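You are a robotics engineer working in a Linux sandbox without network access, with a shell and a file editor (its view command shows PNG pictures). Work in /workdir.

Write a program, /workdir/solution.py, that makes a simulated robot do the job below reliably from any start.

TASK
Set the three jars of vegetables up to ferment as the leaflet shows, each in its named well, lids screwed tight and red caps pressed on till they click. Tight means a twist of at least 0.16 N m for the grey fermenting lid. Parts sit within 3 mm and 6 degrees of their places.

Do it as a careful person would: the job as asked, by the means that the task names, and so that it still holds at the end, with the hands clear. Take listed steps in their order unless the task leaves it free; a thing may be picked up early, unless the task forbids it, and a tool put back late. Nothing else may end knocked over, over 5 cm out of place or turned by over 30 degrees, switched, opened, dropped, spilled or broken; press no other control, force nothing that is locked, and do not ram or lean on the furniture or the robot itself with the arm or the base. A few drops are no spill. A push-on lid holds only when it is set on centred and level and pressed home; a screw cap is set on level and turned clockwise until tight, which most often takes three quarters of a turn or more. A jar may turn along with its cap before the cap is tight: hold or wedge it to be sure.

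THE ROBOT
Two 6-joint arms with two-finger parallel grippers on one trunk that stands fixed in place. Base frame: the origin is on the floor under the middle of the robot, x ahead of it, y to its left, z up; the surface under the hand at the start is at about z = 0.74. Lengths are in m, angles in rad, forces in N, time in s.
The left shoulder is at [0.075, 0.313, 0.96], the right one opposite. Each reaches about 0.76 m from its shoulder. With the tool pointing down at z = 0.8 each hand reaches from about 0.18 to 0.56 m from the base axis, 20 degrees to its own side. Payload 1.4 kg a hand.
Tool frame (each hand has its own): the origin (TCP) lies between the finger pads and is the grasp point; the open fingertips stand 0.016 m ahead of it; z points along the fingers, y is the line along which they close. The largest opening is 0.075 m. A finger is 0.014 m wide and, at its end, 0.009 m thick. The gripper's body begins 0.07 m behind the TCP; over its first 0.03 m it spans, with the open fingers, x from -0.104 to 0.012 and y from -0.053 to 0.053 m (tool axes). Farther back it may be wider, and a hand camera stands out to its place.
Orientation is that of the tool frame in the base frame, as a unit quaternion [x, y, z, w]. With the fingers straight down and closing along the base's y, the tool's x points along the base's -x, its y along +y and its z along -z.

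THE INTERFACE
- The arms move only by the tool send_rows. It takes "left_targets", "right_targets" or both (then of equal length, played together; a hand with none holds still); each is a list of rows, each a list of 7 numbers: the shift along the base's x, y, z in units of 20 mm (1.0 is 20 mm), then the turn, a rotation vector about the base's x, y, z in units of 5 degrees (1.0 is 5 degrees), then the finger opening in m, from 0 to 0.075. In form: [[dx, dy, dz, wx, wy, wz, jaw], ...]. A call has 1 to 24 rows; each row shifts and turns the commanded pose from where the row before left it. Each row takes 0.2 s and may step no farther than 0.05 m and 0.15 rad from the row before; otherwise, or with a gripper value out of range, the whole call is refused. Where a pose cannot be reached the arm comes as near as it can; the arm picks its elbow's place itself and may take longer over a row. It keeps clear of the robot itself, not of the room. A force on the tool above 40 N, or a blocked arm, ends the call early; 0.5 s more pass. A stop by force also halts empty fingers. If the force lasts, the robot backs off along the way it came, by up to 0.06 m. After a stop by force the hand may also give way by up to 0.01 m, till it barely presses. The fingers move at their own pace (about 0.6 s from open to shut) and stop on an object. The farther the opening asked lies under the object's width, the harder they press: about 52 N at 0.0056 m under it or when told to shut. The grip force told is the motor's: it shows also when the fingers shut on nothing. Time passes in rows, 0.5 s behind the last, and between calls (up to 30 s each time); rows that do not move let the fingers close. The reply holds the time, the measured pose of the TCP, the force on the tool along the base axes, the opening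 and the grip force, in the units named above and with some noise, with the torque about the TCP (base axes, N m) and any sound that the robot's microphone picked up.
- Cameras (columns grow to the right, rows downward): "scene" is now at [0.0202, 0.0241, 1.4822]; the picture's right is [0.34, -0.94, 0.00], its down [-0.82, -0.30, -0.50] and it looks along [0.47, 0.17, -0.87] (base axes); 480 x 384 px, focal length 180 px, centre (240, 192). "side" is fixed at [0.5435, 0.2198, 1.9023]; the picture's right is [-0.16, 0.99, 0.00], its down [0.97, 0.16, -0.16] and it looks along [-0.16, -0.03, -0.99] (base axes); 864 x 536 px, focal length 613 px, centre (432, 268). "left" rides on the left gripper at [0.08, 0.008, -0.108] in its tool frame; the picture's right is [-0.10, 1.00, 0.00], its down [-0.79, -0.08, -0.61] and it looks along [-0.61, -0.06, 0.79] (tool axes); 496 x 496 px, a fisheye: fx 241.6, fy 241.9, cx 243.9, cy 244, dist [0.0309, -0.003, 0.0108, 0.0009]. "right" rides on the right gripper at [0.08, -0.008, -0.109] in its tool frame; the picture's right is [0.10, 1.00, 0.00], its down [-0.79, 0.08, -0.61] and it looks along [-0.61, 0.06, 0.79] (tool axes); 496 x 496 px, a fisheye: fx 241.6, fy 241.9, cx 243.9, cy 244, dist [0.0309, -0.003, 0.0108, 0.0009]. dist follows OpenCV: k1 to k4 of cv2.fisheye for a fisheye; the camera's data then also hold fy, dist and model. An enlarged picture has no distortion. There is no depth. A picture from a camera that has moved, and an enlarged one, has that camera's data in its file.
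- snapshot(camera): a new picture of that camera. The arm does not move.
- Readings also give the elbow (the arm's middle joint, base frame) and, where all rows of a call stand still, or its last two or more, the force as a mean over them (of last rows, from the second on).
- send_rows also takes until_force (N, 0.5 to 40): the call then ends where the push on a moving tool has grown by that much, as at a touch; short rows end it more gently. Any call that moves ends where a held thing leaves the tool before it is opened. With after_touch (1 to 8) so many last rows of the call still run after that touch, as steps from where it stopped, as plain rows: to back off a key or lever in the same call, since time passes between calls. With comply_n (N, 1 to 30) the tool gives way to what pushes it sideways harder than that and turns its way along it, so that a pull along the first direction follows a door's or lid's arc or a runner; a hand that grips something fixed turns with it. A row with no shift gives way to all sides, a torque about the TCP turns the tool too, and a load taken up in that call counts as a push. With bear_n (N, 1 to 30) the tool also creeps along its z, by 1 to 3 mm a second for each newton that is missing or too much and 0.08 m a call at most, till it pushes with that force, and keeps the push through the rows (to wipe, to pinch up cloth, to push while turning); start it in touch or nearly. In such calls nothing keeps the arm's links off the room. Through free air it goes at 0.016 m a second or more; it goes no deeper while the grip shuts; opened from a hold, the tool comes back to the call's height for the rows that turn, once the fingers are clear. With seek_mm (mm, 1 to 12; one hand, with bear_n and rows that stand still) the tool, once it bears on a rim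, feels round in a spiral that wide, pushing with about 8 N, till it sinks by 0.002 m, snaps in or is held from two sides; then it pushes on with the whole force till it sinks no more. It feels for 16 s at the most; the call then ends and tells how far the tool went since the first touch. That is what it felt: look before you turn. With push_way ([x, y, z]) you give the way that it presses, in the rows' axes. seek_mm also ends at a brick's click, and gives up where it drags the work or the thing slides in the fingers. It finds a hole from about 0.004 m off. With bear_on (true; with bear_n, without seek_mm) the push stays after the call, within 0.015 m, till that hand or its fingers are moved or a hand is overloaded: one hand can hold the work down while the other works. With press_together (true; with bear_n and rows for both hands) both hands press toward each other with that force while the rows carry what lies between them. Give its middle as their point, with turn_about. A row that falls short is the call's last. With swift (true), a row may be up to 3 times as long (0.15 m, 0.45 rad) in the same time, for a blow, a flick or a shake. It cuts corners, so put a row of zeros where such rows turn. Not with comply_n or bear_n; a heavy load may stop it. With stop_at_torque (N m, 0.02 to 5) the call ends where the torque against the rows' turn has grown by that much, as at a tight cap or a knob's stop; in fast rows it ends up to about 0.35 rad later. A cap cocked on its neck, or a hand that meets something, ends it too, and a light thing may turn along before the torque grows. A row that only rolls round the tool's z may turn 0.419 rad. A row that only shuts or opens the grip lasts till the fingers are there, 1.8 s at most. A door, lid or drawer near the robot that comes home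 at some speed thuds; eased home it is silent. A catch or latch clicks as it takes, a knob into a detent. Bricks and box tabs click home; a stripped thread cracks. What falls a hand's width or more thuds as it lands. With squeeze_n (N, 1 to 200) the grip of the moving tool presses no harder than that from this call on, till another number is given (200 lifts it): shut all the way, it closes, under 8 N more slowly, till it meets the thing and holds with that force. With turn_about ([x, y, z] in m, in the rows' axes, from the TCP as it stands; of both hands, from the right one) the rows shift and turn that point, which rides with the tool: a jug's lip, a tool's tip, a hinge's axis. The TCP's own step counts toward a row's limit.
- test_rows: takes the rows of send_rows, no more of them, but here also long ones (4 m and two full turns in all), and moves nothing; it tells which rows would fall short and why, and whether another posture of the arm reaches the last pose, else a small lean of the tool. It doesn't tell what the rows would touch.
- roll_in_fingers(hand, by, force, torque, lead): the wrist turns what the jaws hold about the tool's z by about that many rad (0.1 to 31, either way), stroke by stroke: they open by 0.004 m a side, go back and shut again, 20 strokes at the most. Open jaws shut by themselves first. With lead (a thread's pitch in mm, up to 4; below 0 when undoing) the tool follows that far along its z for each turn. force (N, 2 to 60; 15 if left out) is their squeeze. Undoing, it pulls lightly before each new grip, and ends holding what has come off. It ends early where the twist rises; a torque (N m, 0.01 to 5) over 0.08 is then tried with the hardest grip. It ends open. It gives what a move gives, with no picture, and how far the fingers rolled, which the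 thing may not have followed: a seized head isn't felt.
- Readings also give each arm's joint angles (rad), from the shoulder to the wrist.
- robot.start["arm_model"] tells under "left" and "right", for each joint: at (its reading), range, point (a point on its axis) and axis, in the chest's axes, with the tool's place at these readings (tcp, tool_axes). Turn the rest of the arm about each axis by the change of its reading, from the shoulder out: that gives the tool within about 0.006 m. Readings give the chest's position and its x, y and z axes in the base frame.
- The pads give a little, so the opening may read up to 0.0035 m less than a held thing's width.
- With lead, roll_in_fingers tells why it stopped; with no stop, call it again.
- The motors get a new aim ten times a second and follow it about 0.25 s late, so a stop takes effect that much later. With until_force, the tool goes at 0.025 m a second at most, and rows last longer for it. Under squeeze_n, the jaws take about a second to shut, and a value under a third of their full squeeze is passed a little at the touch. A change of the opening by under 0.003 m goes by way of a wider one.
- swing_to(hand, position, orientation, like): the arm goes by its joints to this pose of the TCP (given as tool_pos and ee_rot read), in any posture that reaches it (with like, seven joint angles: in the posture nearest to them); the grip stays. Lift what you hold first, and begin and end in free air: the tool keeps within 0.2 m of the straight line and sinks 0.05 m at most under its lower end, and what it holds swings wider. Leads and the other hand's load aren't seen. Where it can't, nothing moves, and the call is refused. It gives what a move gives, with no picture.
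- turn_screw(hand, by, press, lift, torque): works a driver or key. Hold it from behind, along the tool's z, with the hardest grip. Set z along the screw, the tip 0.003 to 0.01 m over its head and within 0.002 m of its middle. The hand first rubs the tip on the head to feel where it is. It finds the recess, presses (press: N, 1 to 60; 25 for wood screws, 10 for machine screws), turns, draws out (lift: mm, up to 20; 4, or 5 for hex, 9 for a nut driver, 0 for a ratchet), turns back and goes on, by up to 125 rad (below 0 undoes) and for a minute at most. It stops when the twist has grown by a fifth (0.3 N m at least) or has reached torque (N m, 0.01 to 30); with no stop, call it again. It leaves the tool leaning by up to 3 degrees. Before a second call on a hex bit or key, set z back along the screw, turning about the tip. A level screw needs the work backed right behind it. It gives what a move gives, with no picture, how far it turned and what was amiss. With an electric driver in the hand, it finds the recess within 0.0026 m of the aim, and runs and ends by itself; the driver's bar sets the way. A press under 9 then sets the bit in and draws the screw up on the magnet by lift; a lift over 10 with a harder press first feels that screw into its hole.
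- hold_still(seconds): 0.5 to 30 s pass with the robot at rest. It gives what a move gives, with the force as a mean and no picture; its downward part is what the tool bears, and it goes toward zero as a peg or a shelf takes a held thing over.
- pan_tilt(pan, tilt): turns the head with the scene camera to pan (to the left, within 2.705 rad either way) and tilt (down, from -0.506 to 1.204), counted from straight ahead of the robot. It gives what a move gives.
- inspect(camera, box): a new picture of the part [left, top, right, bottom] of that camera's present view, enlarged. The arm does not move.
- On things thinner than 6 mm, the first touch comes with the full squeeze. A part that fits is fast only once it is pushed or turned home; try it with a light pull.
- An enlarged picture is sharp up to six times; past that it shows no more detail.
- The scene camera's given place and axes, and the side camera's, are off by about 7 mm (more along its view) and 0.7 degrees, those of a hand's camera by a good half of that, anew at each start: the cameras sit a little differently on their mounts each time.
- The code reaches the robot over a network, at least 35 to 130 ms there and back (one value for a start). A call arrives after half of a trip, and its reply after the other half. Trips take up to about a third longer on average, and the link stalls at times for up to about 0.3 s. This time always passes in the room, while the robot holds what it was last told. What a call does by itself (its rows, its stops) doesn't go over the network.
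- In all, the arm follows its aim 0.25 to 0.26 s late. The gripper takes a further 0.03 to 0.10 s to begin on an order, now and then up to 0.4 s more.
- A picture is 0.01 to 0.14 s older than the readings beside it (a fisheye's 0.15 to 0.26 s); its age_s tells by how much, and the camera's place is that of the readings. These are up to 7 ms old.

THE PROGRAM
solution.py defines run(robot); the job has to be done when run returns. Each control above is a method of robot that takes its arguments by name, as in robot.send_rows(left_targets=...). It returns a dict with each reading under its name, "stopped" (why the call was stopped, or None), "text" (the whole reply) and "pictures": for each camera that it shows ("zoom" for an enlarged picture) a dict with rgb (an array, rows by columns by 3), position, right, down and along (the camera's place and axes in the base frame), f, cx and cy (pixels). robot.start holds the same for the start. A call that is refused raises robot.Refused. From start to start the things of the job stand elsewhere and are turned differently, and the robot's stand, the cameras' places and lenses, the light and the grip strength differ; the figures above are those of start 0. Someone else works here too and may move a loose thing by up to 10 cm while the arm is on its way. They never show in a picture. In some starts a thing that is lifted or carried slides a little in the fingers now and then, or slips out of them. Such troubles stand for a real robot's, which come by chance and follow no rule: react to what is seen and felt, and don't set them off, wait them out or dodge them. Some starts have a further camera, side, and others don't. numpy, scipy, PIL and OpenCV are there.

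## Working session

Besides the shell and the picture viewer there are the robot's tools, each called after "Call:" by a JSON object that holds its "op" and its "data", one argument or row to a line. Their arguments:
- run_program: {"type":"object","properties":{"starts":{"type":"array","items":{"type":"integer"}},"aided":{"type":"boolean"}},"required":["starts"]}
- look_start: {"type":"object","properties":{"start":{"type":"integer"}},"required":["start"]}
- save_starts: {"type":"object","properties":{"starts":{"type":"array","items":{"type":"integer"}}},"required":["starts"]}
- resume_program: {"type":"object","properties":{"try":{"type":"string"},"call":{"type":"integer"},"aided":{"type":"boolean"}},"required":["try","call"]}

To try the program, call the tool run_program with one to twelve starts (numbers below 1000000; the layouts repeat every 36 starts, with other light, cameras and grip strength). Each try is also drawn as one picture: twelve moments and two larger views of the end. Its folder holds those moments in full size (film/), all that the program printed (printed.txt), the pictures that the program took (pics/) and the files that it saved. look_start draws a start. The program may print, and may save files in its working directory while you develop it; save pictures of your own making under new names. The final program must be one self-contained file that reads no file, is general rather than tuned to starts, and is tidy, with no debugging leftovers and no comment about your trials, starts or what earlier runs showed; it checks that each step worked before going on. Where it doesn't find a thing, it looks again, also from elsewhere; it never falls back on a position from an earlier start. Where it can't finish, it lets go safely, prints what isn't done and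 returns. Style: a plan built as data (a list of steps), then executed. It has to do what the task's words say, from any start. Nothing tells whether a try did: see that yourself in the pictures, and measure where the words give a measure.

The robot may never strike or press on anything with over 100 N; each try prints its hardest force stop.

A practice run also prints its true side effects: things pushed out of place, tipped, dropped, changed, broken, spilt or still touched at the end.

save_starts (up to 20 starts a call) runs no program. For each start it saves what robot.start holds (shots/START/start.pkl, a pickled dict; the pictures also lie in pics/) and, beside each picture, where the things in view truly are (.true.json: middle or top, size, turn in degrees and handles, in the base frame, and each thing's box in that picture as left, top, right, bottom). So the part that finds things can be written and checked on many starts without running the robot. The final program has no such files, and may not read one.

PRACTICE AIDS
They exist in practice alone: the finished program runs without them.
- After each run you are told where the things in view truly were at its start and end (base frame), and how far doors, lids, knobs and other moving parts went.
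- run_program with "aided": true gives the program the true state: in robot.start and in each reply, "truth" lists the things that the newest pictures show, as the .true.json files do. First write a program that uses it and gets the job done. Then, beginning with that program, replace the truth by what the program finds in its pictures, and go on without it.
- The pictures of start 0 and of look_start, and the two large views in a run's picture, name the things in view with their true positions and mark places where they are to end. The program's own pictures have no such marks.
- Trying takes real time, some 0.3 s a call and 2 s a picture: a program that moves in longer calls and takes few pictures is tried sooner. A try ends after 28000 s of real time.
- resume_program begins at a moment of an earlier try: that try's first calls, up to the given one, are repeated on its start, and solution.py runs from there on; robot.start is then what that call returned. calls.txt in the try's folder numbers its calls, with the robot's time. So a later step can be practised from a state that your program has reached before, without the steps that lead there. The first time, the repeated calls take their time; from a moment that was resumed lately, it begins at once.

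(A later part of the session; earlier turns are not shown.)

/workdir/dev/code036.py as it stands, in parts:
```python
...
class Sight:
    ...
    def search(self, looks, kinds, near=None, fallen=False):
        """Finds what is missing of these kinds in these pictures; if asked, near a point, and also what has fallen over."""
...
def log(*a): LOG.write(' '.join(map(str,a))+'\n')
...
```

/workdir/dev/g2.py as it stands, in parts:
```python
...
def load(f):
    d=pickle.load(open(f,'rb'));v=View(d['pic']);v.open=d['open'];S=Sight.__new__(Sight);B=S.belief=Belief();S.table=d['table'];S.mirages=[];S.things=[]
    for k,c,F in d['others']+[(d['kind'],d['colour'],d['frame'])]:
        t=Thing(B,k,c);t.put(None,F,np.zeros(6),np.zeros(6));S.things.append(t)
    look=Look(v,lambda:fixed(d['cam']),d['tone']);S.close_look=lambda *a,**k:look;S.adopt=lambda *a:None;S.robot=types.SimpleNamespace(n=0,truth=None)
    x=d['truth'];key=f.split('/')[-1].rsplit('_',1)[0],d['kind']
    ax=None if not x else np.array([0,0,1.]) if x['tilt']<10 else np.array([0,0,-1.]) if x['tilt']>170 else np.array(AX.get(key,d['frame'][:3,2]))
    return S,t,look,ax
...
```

```bash
cd /workdir/dev && cat z1.py && cat src/50_arm.py
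```

```text
from rp import *
import sys
out=sys.argv[1];fs=[];lab=[];C={}
for a in sys.argv[4:]:
    r,s,ns=a.split(':');run=f'{r}_start{s}'
    if run not in C: C[run]=picfiles(run)
    for n in ns.split(','):
        ov=n.endswith('o');n=int(n.rstrip('o'));fs.append(rundir(run)+f'/ov/{n:04d}.jpg' if ov else C[run][min(C[run],key=lambda k:abs(k-n))]);lab.append(f'{s}:{n}')
montage(fs,out,int(sys.argv[2]),float(sys.argv[3]),lab)
# ---------------------------------------------------------------------------- moving

WIDE_OPEN = 0.075
GRASP_POINT = np.array([0.0, 0.0, 0.011])


class Arm(ArmModel):
    """Drives one arm, leading each joint by as much as friction and weight hold it back."""

    FRICTION = np.array([0.07, 0.25, 0.1, 0.45, 0.45, 0.45]) * DEG
    STIFFNESS = np.array([300.0, 290.0, 290.0, 12.0, 12.0, 8.0])
    SAG_CHANGE = np.r_[np.array([0.08, 0.15, 0.15, 0.3, 0.25, 0.2]) * DEG, [0.7 * MM] * 3]
    JITTER = 0.8 * MM

    def __init__(self, robot, belief, side):
        super().__init__(belief, side, robot.start)
        self.robot, self.reply = robot, robot.start
        self.aim = self.read_tool(robot.start)
        self.sag, self.sag_cov = np.zeros(9), 4 * np.diag(self.SAG_CHANGE ** 2)
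        self.jaw, self.held, self.part = WIDE_OPEN, None, None
        self.aim_lost = self.parked = self.clicked = False

    def send(self, aims, press=0.0):
        """Sends the commanded pose through these poses, which press so hard."""
        for first in range(0, len(aims), 24):
            poses = np.concatenate([[self.aim], aims[first:first + 24]])
            turns = rotvec_of(poses[1:, :3, :3] @ np.swapaxes(poses[:-1, :3, :3], 1, 2))
            rows = np.c_[np.diff(poses[:, :3, 3], axis=0) / 0.02, turns / (5 * DEG), np.full(len(turns), self.jaw)]
            self.reply = self.robot.send_rows(**{self.side + "_targets": rows.round(7).tolist()})
            self.aim, self.opening = poses[-1], self.reply[self.side + "_grip_width"]
            self.follow(self.read_tool(self.reply))
            self.clicked |= any(sound in self.reply["text"].lower() for sound in ("click", "snap"))
            if self.reply["stopped"] or "out of reach" in self.reply["text"]:
                strain = self.straining(self.joints, 0.0 if self.reply["stopped"] else press)
                self.aim, self.aim_lost = self.aim_for(self.joints + strain), True
                raise Hindered(f"the {self.side} arm was stopped: {self.reply['stopped'] or 'out of reach'}")

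    def aim_for(self, joints):
        """The pose to command for these joints: they sag, and the tool as a whole stays a little off."""
        joints = np.clip(joints + self.sag[:6], JOINT_LOW - JOINT_SPARE, JOINT_HIGH + JOINT_SPARE)
        return pose(self.sag[6:]) @ chain(self.side, joints)[2]

    def grip(self, jaw):
        self.jaw = float(jaw)
        self.send([self.aim])
        self.sag_cov += np.diag(self.SAG_CHANGE ** 2) / 2

    def slopes(self, joints, point):
        """How a point of the tool moves, and the tool turns, with each joint: (..., joint, 6)."""
        points, axes, tool = chain(self.side, joints)
        return np.concatenate([np.cross(axes, (tool @ [*point, 1])[..., None, :3] - points), axes], -1)

    def straining(self, joints, press):
        """How far the joints must be led for the hand to press straight down with this force."""
        return -np.asarray(press)[..., None] * self.slopes(joints + self.bent(joints), GRASP_POINT)[..., 2] / self.STIFFNESS

    def paced(self, corners, pace):
        """Joints row by row along these corners, starting and ending gently."""
        corners = np.array([self.joints, *corners])
        fine = np.concatenate([np.linspace(a, b, 12, endpoint=False) for a, b in zip(corners, corners[1:])] + [corners[-1:]])
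        shifts = norm(np.diff(chain(self.side, fine)[2][:, :3, 3], axis=0), axis=1)
        rows = np.r_[0, np.cumsum(np.maximum(shifts / pace, abs(np.diff(fine, axis=0)).sum(1) / min(5 * pace, 0.13)))]
        count = int(np.ceil(rows[-1] + 1.5))
        weights = np.minimum(np.minimum(0.45 * np.arange(1, count + 1), 0.25 * np.arange(count, 0, -1) ** 1.3), 1.0)
        while weights.sum() < rows[-1]:
            weights = np.insert(weights, len(weights) // 2, 1.0)
        marks = np.cumsum(weights) / weights.sum() * rows[-1]
        return np.stack([np.interp(marks, rows, column) for column in fine.T], 1)

    def drive(self, path, free=True, press=0.0):
        """Plays joints row by row, pressing straight down with this force (one, or one for each row).

        In free air, what is left over corrects the later commands.
        """
        path = np.clip(path, JOINT_LOW - JOINT_SPARE / 2, JOINT_HIGH + JOINT_SPARE / 2)
        start, resting, sense, commands = self.joints, self.joints, np.zeros(6), []
        for joints in path:
            ahead = joints - resting
            moves = (abs(ahead) > 0.25 * self.FRICTION) | (ahead * sense > 1e-5)
            sense, resting = np.where(moves, np.sign(ahead), sense), np.where(moves, joints, resting)
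            commands.append(resting + self.FRICTION * sense)
        commands = np.array(commands) + self.straining(path, press)
        aimed = solve_joints(self.side, pose(-self.sag[6:]) @ self.aim) - self.sag[:6]
        ramp = np.linspace(aimed, commands[0], int(abs(commands[0] - aimed).sum() / 0.14) + 2)[1:]
        self.parked = False
        self.send(self.aim_for(np.r_[ramp, commands[1:], commands[-1:]]), np.mean(press))
        if free and norm((chain(self.side, path[-1])[2] - chain(self.side, self.joints)[2])[:3, 3]) > 0.02 + 0.03 * self.aim_lost:
            if norm(self.felt()[0]) < 10:
                self.aim, self.aim_lost = self.aim_for(self.joints), True
            raise Hindered(f"the {self.side} arm did not get where it should")
        if free and self.aim_lost:
            self.aim, self.aim_lost = self.aim_for(self.joints + self.FRICTION * sense), False
        elif free:
            self.learn_sag(resting - self.joints, sense != 0, norm(resting - start))

    def learn_sag(self, miss, moved, way):
        per_shift = np.linalg.pinv(self.slopes(self.joints, np.zeros(3)).T)[:, :3]
        slopes = np.c_[np.eye(6), per_shift]
        noise = per_shift @ per_shift.T * self.JITTER ** 2 + np.diag((0.4 * self.FRICTION + ~moved) ** 2)
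        self.sag_cov += np.diag(self.SAG_CHANGE ** 2) * min(0.03 + way, 1.0)
        gain = self.sag_cov @ slopes.T @ np.linalg.inv(slopes @ self.sag_cov @ slopes.T + noise)
        self.sag += gain @ miss.clip(-0.03, 0.03)
        self.sag_cov -= gain @ slopes @ self.sag_cov

    def travel(self, corners, pace=0.04):
        self.drive(self.paced(corners, pace))

    def line_to(self, tool):
        """Joints along the straight way to a true tool pose."""
        here = self.frame
        shares = np.linspace(0, 1, 5)[1:, None]
        axes = turn(shares * rotvec_of(tool[:3, :3] @ here[:3, :3].T)) @ here[:3, :3]
        corners = self.joints_for(pose(here[:3, 3] + shares * (tool - here)[:3, 3], axes))
        if joint_room(corners).min() < -0.08:
            raise Hindered(f"the {self.side} arm does not reach")
        return corners

    def glide(self, tool, pace=0.012, free=True):
        """Moves straight to a true tool pose."""
        self.drive(self.paced(self.line_to(tool), pace), free)

    def rise(self, height):
        """Lifts the hand straight up, as far as it reaches."""
        tools = raised(self.frame, np.linspace(height, 0, 8, endpoint=False))
        able = joint_room(self.joints_for(tools)) > -0.03
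        if able.any():
            self.glide(tools[able.argmax()])

    def shift(self, way, point, free=True):
        """Shifts a point of the tool a little with the stiff joints alone; the wrist stays put."""
        slopes = self.slopes(self.joints + self.bent(self.joints), point)[:3, :3]
        step = np.linalg.solve(slopes @ slopes.T + 0.015 ** 2 * np.eye(3), slopes @ way)
        shares = np.linspace(0, 1, int(norm(way) / 0.004) + 2)[1:, None]
        self.drive(self.joints + shares * np.r_[step, 0, 0, 0], free)

    def settle(self, tool, point, within):
        """Corrects until a point of the tool is where this pose would have it; gives what is left."""
        if norm(rotvec_of(tool[:3, :3] @ self.frame[:3, :3].T)) > 1.2 * DEG:
            self.glide(tool)
        for _ in range(3):
            miss = carry(tool - self.frame, point)
            if norm(miss * [1, 1, 0.6]) < within:
                break
            self.shift(miss, point)
        return norm(carry(tool - self.frame, point))

    def bear(self, force, joints):
        """Presses straight down from these joints, at which the hand just touches."""
        self.drive([joints] * 3, False, np.linspace(force / 2, force, 3))

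    def rest(self):
        """Takes the strain off a hand whose load touches something."""
        for _ in range(3):
            self.drive([self.joints], False)
            if norm(self.felt()[0]) < 6:
                break

    def felt(self):
        """The force on the tool and the torque about its grasp point."""
        force = np.array(self.reply[self.side + "_wrist_force"])
        return force, self.reply[self.side + "_torque"] - np.cross(self.frame[:3, :3] @ GRASP_POINT, force)

    def doubt(self, joints, thing):
        """How far off the tool may be at these joints, against a thing."""
        return np.sqrt(np.trace(self.belief.spread(relative(self.locate(joints), thing.locate())[1][:3])))
```

```bash
cd /workdir/runs && for s in 9 81 117 45; do echo == $s; awk '/^PICK airlock right at\[(7[89]|80)/{c++} c>=1' 036_start$s/log.txt | sed -n '1,24p' | cut -c1-200; done; echo; echo == 58;  awk '/^PICK airlock right at\[(7[5-9]|80)/{c++} c>=1' 036_start58/log.txt | sed -n '1,40p' | cut -c1-200
```

```text
== 9
PICK airlock right at[799.5 -187.3 774.1] cost 8.83 tilt 72 short 0.0 place False
  drv 67 r n39 at[789.1 -190.7 837.6] miss[-0.3 0.3 1.5] F[-1.1 1.0 1.7] Tz -0.03 w 53.3  
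  look 68 air:0.73[0.1 -3.1 2.0] air:0.62 
  look 69 air:0.78[-0.5 0.3 -1.0]  air-true[2.3 -5.4 0.1] lean 0.0/0
  drv 70 r n1 at[789.6 -191.8 835.2] miss[-0.2 -0.0 -0.4] F[-5.1 -1.3 2.1] Tz 0.01 w 53.3  
  drv 71 r n6 at[790.1 -191.4 793.7] miss[0.3 0.4 0.1] F[-6.1 -1.1 2.6] Tz -0.06 w 53.3  
  look 72 air:0.65[-0.1 0.3 -0.6]  air-true[2.4 -5.4 0.1] lean 0.0/0
  drv 73 r n1 at[789.4 -192.5 791.2] miss[-0.5 -0.8 -0.4] F[0.3 -0.2 1.4] Tz -0.02 w 53.3  
  grip 74 (0.0,) -> 0.3 f 38.2 moved[0.6 -0.3 -0.6]
TROUBLE Hindered('the fingers shut to 0.0003 m on the airlock') at ['make_room:2236', 'relocate:2135', 'pick:2110', 'take_up:2147']
PRINT make room: the fingers shut to 0.0003 m on the airlock
STEP make room (recover) try 1 call 74 cpu 26 wall 147
  drv 75 r n6 at[789.7 -192.6 833.6] miss[-0.2 0.3 -1.9] F[4.8 0.6 -1.0] Tz 0.03 w 0.3  
  drv 78 r n49 at[94.4 -624.6 1023.5] miss[-1.2 1.1 -0.7] F[0.3 -1.6 -1.4] Tz -0.01 w 0.3  
  look 80 lea:1.00[-0.1 -0.2 0.5] sta:0.99[-0.0 -0.0 0.0] rac:1.00[-0.0 0.0 0.0]  sta-true[3.2 -3.9 -0.1] lean 0.1/0
  look 86 rac:0.94 cap:0.95 cap:0.98 flo:0.97 flo:1.00 lid:0.90 lid:0.97 air:0.73 
  look 86 lea:0.94 sta:0.89 rac:0.83 wel:0.98 wel:1.00 wel:0.95 jar:0.82 jar:0.78 cap:0.96 cap:0.99 flo:0.99 wei:0.85 wei:0.86 lid:0.85 air:0.83 
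  look 86 sta:0.98 jar:0.81 jar:0.85 jar:0.83 wei:0.82 wei:0.85 wei:0.80 lid:0.83 
  look 86 lea:1.00 rac:1.00 cap:0.98 flo:1.00 lid:0.95 air:0.76 air:MISS 
  look 86 lea:0.85 sta:0.99 rac:0.96 wel:1.00 flo:0.99 wei:0.84 lid:0.89 air:0.86 
  look 86 lea:1.00 jar:0.83 jar:0.81 jar:0.86 wei:0.82 lid:0.91 
  LOSE airlock [799.5 -188.7 774.1]
  SURVEY missing ['airlock']
  drv 88 r n29 at[618.0 -155.8 881.9] miss[-2.4 2.8 0.5] F[-3.6 -1.4 -0.2] Tz 0.01 w 74.9  
== 81
PICK airlock right at[795.3 -186.3 774.0] cost 8.74 tilt 72 short 0.0 place False
  drv 66 r n38 at[783.6 -191.8 836.8] miss[-1.6 -2.0 0.7] F[-3.3 -0.1 2.5] Tz -0.02 w 53.6  
  look 67 lid:0.45[0.6 -1.9 -4.6] air:0.66[-1.0 -3.7 3.0] air:0.65 
  look 68 air:0.79[-0.1 0.6 -0.5]  air-true[-1.9 -4.3 0.1] lean 0.1/0
  drv 69 r n6 at[785.6 -192.1 793.1] miss[0.0 -1.3 -0.5] F[-5.2 -0.8 1.4] Tz 0.03 w 53.6  
  look 70 air:0.60[1.7 -0.9 1.2]  air-true[-4.0 -2.5 0.1] lean 0.1/1
  grip 71 (0.0,) -> 0.0 f 38.0 moved[1.6 1.4 4.9]
TROUBLE Hindered('the fingers shut to 0.0000 m on the airlock') at ['make_room:2236', 'relocate:2135', 'pick:2110', 'take_up:2147']
PRINT make room: the fingers shut to 0.0000 m on the airlock
STEP make room (recover) try 1 call 71 cpu 25 wall 143
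  drv 72 r n6 at[787.2 -189.5 840.3] miss[0.3 0.5 -2.1] F[5.5 1.1 -1.7] Tz -0.02 w 0.0  
  drv 75 r n49 at[94.5 -626.6 1022.2] miss[1.3 1.5 1.2] F[0.2 -1.3 0.8] Tz 0.03 w 0.0  
  look 77 lea:1.00[0.1 -0.0 0.6] sta:0.90[0.0 0.0 -0.0] rac:0.96[0.1 0.0 -0.0]  sta-true[-4.2 -4.5 -0.2] lean 0.1/0
  look 83 rac:0.98 cap:1.00 cap:0.98 flo:1.00 flo:1.00 lid:0.88 air:0.81 
  look 83 lea:0.99 sta:0.87 rac:0.95 wel:0.97 wel:1.00 wel:0.99 jar:0.83 jar:0.83 cap:0.98 cap:0.98 flo:0.99 wei:0.81 wei:0.85 lid:0.94 air:0.73 
  look 83 sta:0.95 wel:1.00 jar:0.73 jar:0.83 jar:0.75 wei:0.82 wei:0.77 wei:0.80 lid:0.90 
  look 83 lea:1.00 rac:0.96 cap:0.98 flo:1.00 lid:0.98 air:MISS air:0.85 
  look 83 lea:0.87 sta:0.99 rac:1.00 wel:1.00 flo:0.99 wei:0.90 lid:0.95 air:0.76 
  look 83 lea:1.00 jar:0.73 jar:0.83 jar:0.80 wei:0.86 lid:0.88 
  LOSE airlock [794.6 -187.6 774.1]
  SURVEY missing ['airlock']
  drv 85 r n29 at[614.1 -162.7 882.2] miss[-1.9 1.5 0.9] F[-0.4 -0.4 1.4] Tz -0.02 w 75.3  
  look 86 cap:1.00 lid:0.83 flo:0.89 air:0.61 
  drv 91 r n15 at[642.8 -355.0 902.9] miss[-0.5 -1.3 -0.9] F[-4.7 -0.3 0.3] Tz 0.04 w 75.3  
== 117
PICK airlock right at[796.3 -180.2 774.0] cost 8.74 tilt 72 short 0.0 place False
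  drv 69 r n38 at[784.8 -185.6 836.1] miss[-1.5 -1.6 0.2] F[-6.4 -0.6 1.2] Tz -0.05 w 53.4  
  look 70 lid:0.55 air:0.72[-0.3 -3.3 2.2] air:0.57 
  look 71 air:0.80[-0.2 0.5 -0.8]  air-true[-1.6 1.7 0.1] lean 0.1/0
  drv 72 r n7 at[786.7 -183.3 794.1] miss[-0.3 1.5 0.5] F[-5.7 0.1 2.0] Tz -0.06 w 53.4  
  look 73 air:0.64[-0.0 0.2 -0.3]  air-true[-1.6 1.7 0.1] lean 0.1/0
  drv 74 r n1 at[786.3 -183.8 790.6] miss[-0.7 0.9 -1.0] F[-3.1 -0.1 2.2] Tz -0.03 w 53.4  
  grip 75 (0.0,) -> 31.8 f 50.5 moved[1.4 0.6 2.6]
  drv 76 r n5 at[788.4 -182.9 817.6] miss[0.6 0.3 -0.6] F[-1.3 -0.6 -1.2] Tz -0.01 w 31.8  
  drv 78 r n44 at[453.2 -266.1 784.3] miss[1.3 0.2 -1.6] F[-3.8 0.6 0.8] Tz 0.04 w 31.7  
  look 79 flo:0.99 flo:0.93 lid:0.90 cap:0.94 cap:0.97 air:MISS 
  look 80 air:MISS  air*-true[-13.9 10.5 5.7] lean 89.3/99
  look 81 air:0.55[13.1 -13.3 -2.3]  air*-true[-0.4 -2.8 0.7] lean 100.0/99
  look 82 air:0.50[-0.3 0.4 -1.3]  air*-true[-0.3 -2.6 -0.6] lean 99.9/99
  drv 83 r n22 at[437.1 -251.5 775.4] miss[0.3 -0.8 -0.7] F[3.5 -0.7 -1.5] Tz 0.02 w 31.7  
  drv 84 r n2 at[437.1 -251.6 771.3] miss[-0.1 -0.1 0.3] F[-3.0 -0.5 1.8] Tz -0.02 w 31.7 p0  foot 756.2 true 439 -249 757 -136 90
  grip 85 (0.0538,) -> 53.8 f 0.1 moved[0.1 -0.1 0.2]
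  drv 86 r n6 at[437.0 -251.4 814.7] miss[-0.2 0.3 -0.8] F[0.7 0.0 -0.9] Tz -0.03 w 53.8  
  look 87 air:0.65[-1.7 -0.4 0.1]  air-true[0.6 -2.0 0.0] lean 90.0/90
STEP jar for the kraut  try 0 call 87 cpu 30 wall 176
PICK jar left at[439.0 465.9 792.5] cost 0.02 tilt 15 short 0.0 place False
  drv 89 r n28 at[98.2 -626.6 1021.8] miss[-0.3 -0.6 0.8] F[0.7 -1.6 -1.1] Tz -0.01 w 53.8  
  drv 90 l n18 at[436.1 465.5 881.0] miss[-0.4 0.8 1.5] F[-1.2 -0.6 1.3] Tz -0.01 w 74.9  
  look 91 sta:0.85[-4.6 0.6 -4.3] wei:0.83[1.2 -1.8 -2.4] lid:0.98 wei:0.71 jar:0.75 jar:0.84 wel:0.99 
== 45
PICK airlock right at[786.1 -186.9 774.0] cost 2.48 tilt 66 short 0.005 place ('[376.7 161.2 740.0]', '[0.0 0.0 1.0]')
  drv 40 l n31 at[107.6 616.6 1014.2] miss[-1.4 4.6 0.2] F[-0.2 0.9 -0.7] Tz -0.04 w 74.6  
  drv 42 r n28 at[430.1 -10.9 952.5] miss[-0.8 6.4 0.6] F[-3.8 -2.8 -2.0] Tz 0.02 w 75.0  
  look 44 sta:0.86 cap:0.93 lid:0.89 flo:0.95 cap:0.99 lid:0.86 flo:0.96 wei:0.73 cap:0.99 wei:0.79 wel:1.00 wel:1.00 wel:0.99 air:0.50 
  drv 45 r n19 at[753.0 -194.1 945.3] miss[0.5 -1.8 -1.4] F[-1.6 -1.2 1.2] Tz 0.01 w 53.9  
  look 46 air:0.81[4.2 12.6 5.2] 
  drv 47 r n7 at[756.1 -190.2 807.5] miss[-16.7 -1.3 -39.5] F[-1.1 -1.1 0.9] Tz 0.01 w 53.9  
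  look 48 cap:0.99[0.7 3.5 -1.5] air:0.65 
  look 49 air:0.73[-1.0 0.1 -0.0]  air-true[-9.8 -4.4 0.1] lean 0.1/0
TROUBLE Hindered('the right arm does not reach') at ['make_room:2236', 'relocate:2138', 'pick:2109', 'reach_for:2101', 'settle:1377', 'glide:1358', 'line_to:1353']
PRINT make room: the right arm does not reach
STEP make room (recover) try 1 call 49 cpu 24 wall 110
  drv 51 r n44 at[80.8 -621.4 1026.4] miss[-3.3 -1.0 -1.1] F[1.4 -3.7 0.4] Tz -0.00 w 53.9  
  look 53 lea:1.00[0.2 -0.3 0.6] sta:0.95[-0.0 -0.0 0.0] rac:0.88[0.2 -0.0 0.0]  sta-true[-9.4 -2.9 -0.2] lean 0.1/0
  look 59 rac:0.95 cap:0.95 cap:1.00 flo:1.00 flo:1.00 lid:0.96 air:0.82 
  look 59 lea:0.99 sta:0.93 rac:0.82 wel:0.99 wel:1.00 wel:1.00 jar:0.83 jar:0.88 cap:0.99 flo:0.92 wei:0.81 wei:0.83 lid:1.00 lid:0.97 air:0.84 
  look 59 sta:0.98 wel:1.00 jar:0.77 jar:0.84 jar:0.78 wei:0.78 wei:0.85 wei:0.93 lid:1.00 
  look 59 lea:1.00 rac:0.94 cap:0.92 cap:1.00 flo:0.97 lid:0.98 air:0.76 air:0.89 
  look 59 lea:0.86 sta:0.99 rac:0.97 wel:1.00 wel:1.00 flo:0.99 wei:0.82 lid:0.98 air:0.85 
  look 59 lea:1.00 jar:0.81 jar:0.85 jar:0.82 wei:0.87 lid:0.99 
  SURVEY missing []
STEP make room  try 1 call 59 cpu 27 wall 122
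PICK cap right at[722.8 -189.0 746.0] cost 1.14 tilt 50 short 0.0 place ('[391.7 -93.8 740.0]', '[0.0 0.0 1.0]')
  drv 61 r n38 at[714.3 -189.5 795.6] miss[-0.2 0.8 0.1] F[-2.1 0.1 0.4] Tz 0.01 w 61.1  

== 58
PICK airlock right at[766.9 -145.3 757.2] cost 7.14 tilt 128 short 0.0 place False
  drv 59 r n28 at[734.1 -133.5 817.7] miss[0.1 -1.6 -0.2] F[-5.4 -1.5 1.2] Tz 0.06 w 21.8  
  look 60 flo:0.98 air:0.70 air:0.65 
  look 61 air:0.73[0.3 -0.4 -0.1]  air-true[3.7 8.8 0.2] lean 89.9/90
  RESTS 62 airlock False now 379@90/0.75 | -90@0/0.12 -64@180/0.14 413@90/0.74 true tilt 90
  drv 63 r n1 at[735.0 -131.1 818.1] miss[-0.8 0.8 0.2] F[-1.4 -0.2 0.9] Tz 0.04 w 21.8  
  drv 64 r n7 at[736.1 -131.7 765.9] miss[0.2 0.3 1.0] F[-7.8 -2.0 2.7] Tz -0.03 w 21.8  
  look 65 air:none  air-true[3.6 24.0 0.2] lean 89.9/90
  drv 66 r n1 at[736.8 -130.6 766.3] miss[1.0 0.3 3.2] F[-5.9 -1.3 2.2] Tz 0.01 w 21.8  
  drv 67 r n1 at[736.8 -130.4 765.6] miss[1.0 0.5 2.6] F[-8.9 -1.7 5.9] Tz -0.01 w 21.8  
  drv 68 r n1 at[736.7 -130.8 765.6] miss[0.9 0.1 2.5] F[-1.5 -1.1 5.0] Tz -0.01 w 21.7  
  grip 69 (0.0,) -> 0.0 f 43.9 moved[-1.8 -0.3 -3.6]
TROUBLE Hindered('the fingers shut to 0.0000 m on the airlock') at ['make_room:2236', 'relocate:2135', 'pick:2110', 'take_up:2147']
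PRINT make room: the fingers shut to 0.0000 m on the airlock
STEP make room (recover) try 1 call 69 cpu 51 wall 184
  drv 70 r n6 at[734.6 -131.8 802.7] miss[-0.3 -0.6 -4.2] F[4.4 1.7 -2.0] Tz -0.02 w 0.0  
  drv 72 r n46 at[97.2 -627.9 1024.7] miss[-2.7 1.6 -0.1] F[0.3 -0.4 0.5] Tz -0.02 w 0.0  
  look 74 lea:0.98[-0.2 -0.3 0.6] sta:0.89[-0.0 -0.0 0.1] rac:0.85[0.4 -0.2 0.1]  sta-true[-3.2 5.4 0.0] lean 0.2/0
  look 80 rac:0.97 cap:0.97 cap:0.97 cap:1.00 flo:1.00 air:0.60 air:0.90 
  look 80 lea:0.96 sta:0.94 rac:0.87 wel:0.99 wel:1.00 wel:1.00 jar:0.82 flo:0.99 wei:0.77 lid:0.91 lid:0.89 lid:0.91 
  look 80 sta:0.94 wel:0.98 jar:0.75 jar:0.83 jar:0.86 wei:0.75 wei:0.78 wei:0.81 
  look 80 lea:1.00 rac:0.95 cap:1.00 flo:1.00 flo:1.00 air:MISS air:0.71 
  look 80 lea:0.91 rac:0.89 flo:1.00 lid:0.94 lid:0.91 lid:0.97 
  look 80 lea:1.00 jar:0.77 jar:0.85 jar:0.86 wei:0.77 lid:0.92 
  LOSE airlock [768.4 -143.8 757.2]
  SURVEY missing ['airlock']
  drv 82 r n31 at[614.7 -72.5 882.3] miss[-1.3 3.2 0.9] F[-3.2 -1.7 0.4] Tz 0.01 w 75.2  
  look 83 flo:0.99 flo:0.99 air:0.67 
  FOUND airlock [768.8 -160.4 757.2] lean 90 [0.3 -1.0 0.0] share 0.59 [2.8 10.6 0.2]
STEP make room  try 1 call 84 cpu 56 wall 206
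PICK float right at[728.5 -207.2 755.0] cost 0.70 tilt 50 short 0.0 place ('[351.2 -109.5 740.0]', '[0.0 0.0 1.0]')
  drv 85 r n19 at[721.2 -210.5 813.7] miss[0.9 -1.9 0.6] F[-4.6 -0.8 0.2] Tz 0.05 w 40.9  
  look 86 flo:0.99 air:0.70 air:0.75 
  look 87 flo:0.70[-0.2 0.2 0.1]  flo-true[3.7 9.0 0.1] lean 0.0/0
  RESTS 88 float False now 86@0/0.70 | 36@90/0.43 104@180/0.64 117@0/0.82 true tilt 0
  drv 89 r n6 at[719.9 -208.8 775.5] miss[0.5 -0.5 0.3] F[0.7 0.7 0.6] Tz -0.05 w 40.9  
  look 90 flo:0.92[-0.2 0.1 0.3]  flo-true[3.7 9.0 0.1] lean 0.0/0
  drv 91 r n1 at[719.5 -207.2 774.9] miss[0.2 0.9 1.7] F[-1.8 -0.8 1.6] Tz -0.02 w 40.9  
  drv 92 r n1 at[719.7 -209.1 774.3] miss[0.3 -1.0 1.1] F[-1.2 0.6 1.2] Tz -0.02 w 40.9  
  grip 93 (0.0,) -> 19.7 f 56.9 moved[-0.0 0.2 -0.1]
```

```bash
cd /workdir/dev && cat > /tmp/o.py <<'E'
import glob,re,numpy as np
R={}
for d in sorted(glob.glob('/workdir/runs/03[3-6]_start*')):
    for l in open(d+'/log.txt'):
        if l.startswith('END'):
            tot=np.zeros(2)
            for p in l[4:].split(' | '):
                m=re.search(r'(\w+) est\[(\S+) (\S+) (\S+)\]',p)
                if m: R.setdefault(m[1],[]).append(np.hypot(float(m[2]),float(m[3])))
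for k,v in R.items(): print(k,len(v),np.percentile(v,[10,25,50,75,90,97,100]).round(1))
E
python /tmp/o.py; python - <<'E'
import json,glob
f=glob.glob('/workdir/shots/0/pics/*scene*.true.json')+glob.glob('/workdir/shots/0/*.true.json')
print(f[:2]); d=json.load(open(f[0])); print(json.dumps(d)[:1500])
E
```

```text
jar 78 [0.9 1.2 1.6 2.  2.4 2.6 2.9]
weight 78 [0.4 0.6 0.9 1.1 1.4 1.5 5.7]
lid 78 [0.1 0.1 0.2 0.2 0.3 0.3 0.4]
airlock 71 [0.1 0.1 0.2 0.3 0.3 0.4 2. ]
float 71 [0.2 0.6 0.8 1.3 1.7 1.8 2. ]
cap 71 [0.1 0.1 0.2 0.3 0.4 0.4 0.7]
['/workdir/shots/0/pics/000_scene.true.json']
{"time_s": 0.0, "things": [{"name": "fermenting jar stand", "centre": [0.338, 0.232, 0.754], "size": [0.3, 0.092, 0.028], "yaw": -90.0, "tilt": 0, "foot_top_z": [0.74, 0.768], "box": [186, 181, 256, 220]}, {"name": "kraut jar", "centre": [0.372, 0.684, 0.792], "size": [0.058, 0.058, 0.105], "yaw": 65.0, "tilt": 0, "foot_top_z": [0.74, 0.845], "box": [127, 154, 139, 173]}, {"name": "stoneware weight", "centre": [0.375, 0.594, 0.755], "size": [0.041, 0.041, 0.03], "yaw": 148.0, "tilt": 0, "foot_top_z": [0.74, 0.77], "box": [152, 169, 161, 177]}, {"name": "clear airlock", "centre": [0.309, -0.095, 0.774], "size": [0.034, 0.034, 0.068], "yaw": 45.0, "tilt": 0, "foot_top_z": [0.74, 0.808], "box": [288, 221, 300, 232]}, {"name": "yellow airlock float", "centre": [0.397, -0.249, 0.755], "size": [0.021, 0.021, 0.03], "yaw": -13.0, "tilt": 0, "foot_top_z": [0.74, 0.77], "box": [329, 219, 337, 226]}, {"name": "beet jar", "centre": [0.522, 0.399, 0.792], "size": [0.058, 0.058, 0.105], "yaw": 68.0, "tilt": 0, "foot_top_z": [0.74, 0.845], "box": [196, 145, 211, 166]}, {"name": "stoneware weight", "centre": [0.289, 0.529, 0.755], "size": [0.041, 0.041, 0.03], "yaw": 125.0, "tilt": 0, "foot_top_z": [0.74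, 0.77], "box": [154, 187, 163, 195]}, {"name": "clear airlock", "centre": [0.316, -0.159, 0.774], "size": [0.034, 0.034, 0.068], "yaw": 129.0, "tilt": 0, "foot_top_z": [0.74, 0.808]}, {"name": "yellow airlock float", "centre": [0.432, 0.127, 0.755], "size": [0.021, 0.021, 0.03], "yaw": -102
```

```bash
cd /workdir/dev && python z1.py m.png 4 0.8 036:9:69,72,80,89 036:81:70 036:117:73,79 036:58:61,65,83 036:22:61,65 && grep -n -A14 '^PICK airlock right at\[7[5-9]' ../runs/036_start22/log.txt ../runs/036_start94/log.txt ../runs/036_start130/log.txt -h | cut -c1-170
```

```text
53:PICK airlock right at[766.9 -158.3 757.2] cost 7.14 tilt 128 short 0.0 place False
54-  drv 63 r n28 at[734.6 -145.2 818.8] miss[0.4 -0.6 0.9] F[-5.1 -0.9 0.9] Tz 0.03 w 21.8  
55-  look 64 flo:0.99 air:0.64 air:0.68 
56-  look 65 air:0.76[0.5 -0.3 -0.0]  air-true[3.4 -4.3 0.1] lean 90.0/90
57-  RESTS 66 airlock False now 411@90/0.76 | -36@0/0.16 440@90/0.76 -4@180/0.24 true tilt 90
58-  drv 67 r n8 at[735.6 -144.8 766.0] miss[-0.0 0.1 1.1] F[-7.3 -0.9 4.4] Tz -0.04 w 21.8  
59-  look 68 air:0.47[0.8 2.2 0.2]  air-true[1.8 -5.2 0.1] lean 90.0/90
60-  drv 69 r n1 at[737.5 -144.5 765.8] miss[1.5 -0.6 2.9] F[-5.1 -1.3 5.2] Tz -0.02 w 22.0  
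61-  drv 70 r n1 at[737.0 -142.1 765.7] miss[1.0 1.8 2.8] F[-3.7 -2.2 6.9] Tz -0.07 w 22.0  
62-  drv 71 r n1 at[737.2 -143.9 765.3] miss[1.2 -0.0 2.4] F[-3.6 -1.9 5.0] Tz -0.01 w 22.0  
63-  grip 72 (0.0,) -> 7.7 f 56.8 moved[-0.1 -0.0 -1.7]
64-  drv 73 r n4 at[735.7 -143.3 783.6] miss[-1.4 0.7 -4.9] F[5.2 0.6 -3.1] Tz 0.02 w 7.7  
65-  drv 75 r n33 at[454.8 -245.3 784.1] miss[-1.7 -0.2 -1.5] F[-0.2 -0.1 1.4] Tz -0.01 w 7.7  
66-  look 76 cap:1.00[2.3 0.9 1.9] cap:0.97 flo:0.94 cap:0.94 lid:0.81 flo:0.90 
67-  look 77 air:none  air*-true[0.2 -5.4 2.2] lean 90.4/88
--
51:PICK airlock right at[759.9 -161.3 757.1] cost 7.09 tilt 134 short 0.0 place False
52-  drv 58 r n26 at[728.3 -149.0 818.8] miss[1.1 -2.8 0.2] F[-5.6 -1.5 0.5] Tz 0.06 w 22.4  
53-  look 59 flo:0.99 air:0.65 air:0.70 
54-  look 60 air:0.75[1.1 -0.4 -0.1]  air-true[-2.5 -6.2 -0.0] lean 90.0/90
55-  RESTS 61 airlock False now 402@90/0.74 | -80@0/0.12 -72@180/0.13 440@90/0.74 true tilt 90
56-  drv 62 r n1 at[730.0 -143.8 819.2] miss[0.1 1.1 0.9] F[-5.4 -2.4 1.6] Tz 0.01 w 22.4  
57-  drv 63 r n7 at[729.4 -145.4 765.1] miss[-0.8 -0.5 -0.3] F[-7.1 -1.8 4.7] Tz -0.00 w 22.4  
58-  look 64 air:0.64[2.0 2.3 -0.2]  air-true[-2.7 -5.8 -0.0] lean 90.0/90
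59-  drv 65 r n2 at[732.0 -142.2 765.0] miss[0.3 0.2 1.7] F[-8.3 -2.3 5.7] Tz -0.03 w 22.4  
60-  grip 66 (0.0,) -> 7.2 f 57.1 moved[1.3 1.0 -0.0]
61-  drv 67 r n4 at[731.6 -141.5 785.1] miss[-1.7 -0.2 -4.8] F[2.8 -1.0 -1.5] Tz 0.01 w 7.2  
62-  drv 69 r n27 at[611.1 -385.1 784.1] miss[0.8 0.0 -1.1] F[2.2 0.3 -0.4] Tz -0.03 w 7.2  
63-  look 70 flo:0.95[2.2 -1.2 2.0] air:0.53 
64-  look 71 air:none  air*-true[-5.7 -8.8 3.4] lean 90.3/89
65-  drv 72 r n4 at[608.5 -385.0 770.2] miss[-1.4 -0.0 1.0] F[0.5 0.5 1.6] Tz -0.02 w 7.2  
--
48:PICK airlock right at[770.4 -154.9 757.1] cost 7.14 tilt 128 short 0.0 place False
49-  drv 49 r n27 at[739.3 -142.9 819.7] miss[1.6 -1.5 1.8] F[-5.6 -1.3 1.9] Tz 0.07 w 21.5  
50-  look 50 flo:0.99 air:0.64 air:0.64 
51-  look 51 air:0.75[-0.1 -0.4 0.3]  air-true[7.8 -0.7 0.1] lean 90.0/90
52-  RESTS 52 airlock False now 421@90/0.75 | -52@180/0.18 -73@0/0.15 457@90/0.75 true tilt 90
53-  drv 53 r n2 at[741.4 -141.1 818.5] miss[1.5 0.1 0.7] F[-1.9 -0.1 0.8] Tz 0.04 w 21.5  
54-  drv 54 r n7 at[739.4 -141.7 766.0] miss[-0.7 -0.4 1.1] F[-5.2 -0.6 1.9] Tz -0.01 w 21.5  
55-  look 55 air:none  air-true[9.0 2.5 0.1] lean 90.0/90
56-  drv 56 r n1 at[740.4 -140.8 765.3] miss[0.1 -0.6 2.3] F[-4.0 0.1 4.2] Tz 0.01 w 21.5  
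57-  drv 57 r n1 at[740.3 -138.9 765.3] miss[0.0 1.2 2.4] F[-4.1 -1.2 4.3] Tz -0.01 w 21.5  
58-  drv 58 r n1 at[740.5 -140.4 765.0] miss[0.2 -0.2 2.1] F[-3.3 -1.3 4.0] Tz 0.01 w 21.5  
59-  grip 59 (0.0,) -> 6.9 f 57.3 moved[-0.3 -0.5 -1.7]
60-  drv 60 r n4 at[739.4 -141.2 780.3] miss[-0.8 -0.3 -8.0] F[1.1 0.9 -1.6] Tz 0.02 w 6.9  
61-  drv 62 r n38 at[330.8 -65.7 787.8] miss[-0.3 3.5 1.2] F[1.3 0.7 -1.6] Tz -0.06 w 6.9  
62-  look 63 sta:0.80[3.4 2.6 -0.4] cap:0.88[0.7 3.5 0.8] lid:0.83 flo:0.49 wel:0.65 wel:0.88 air:0.71 
```

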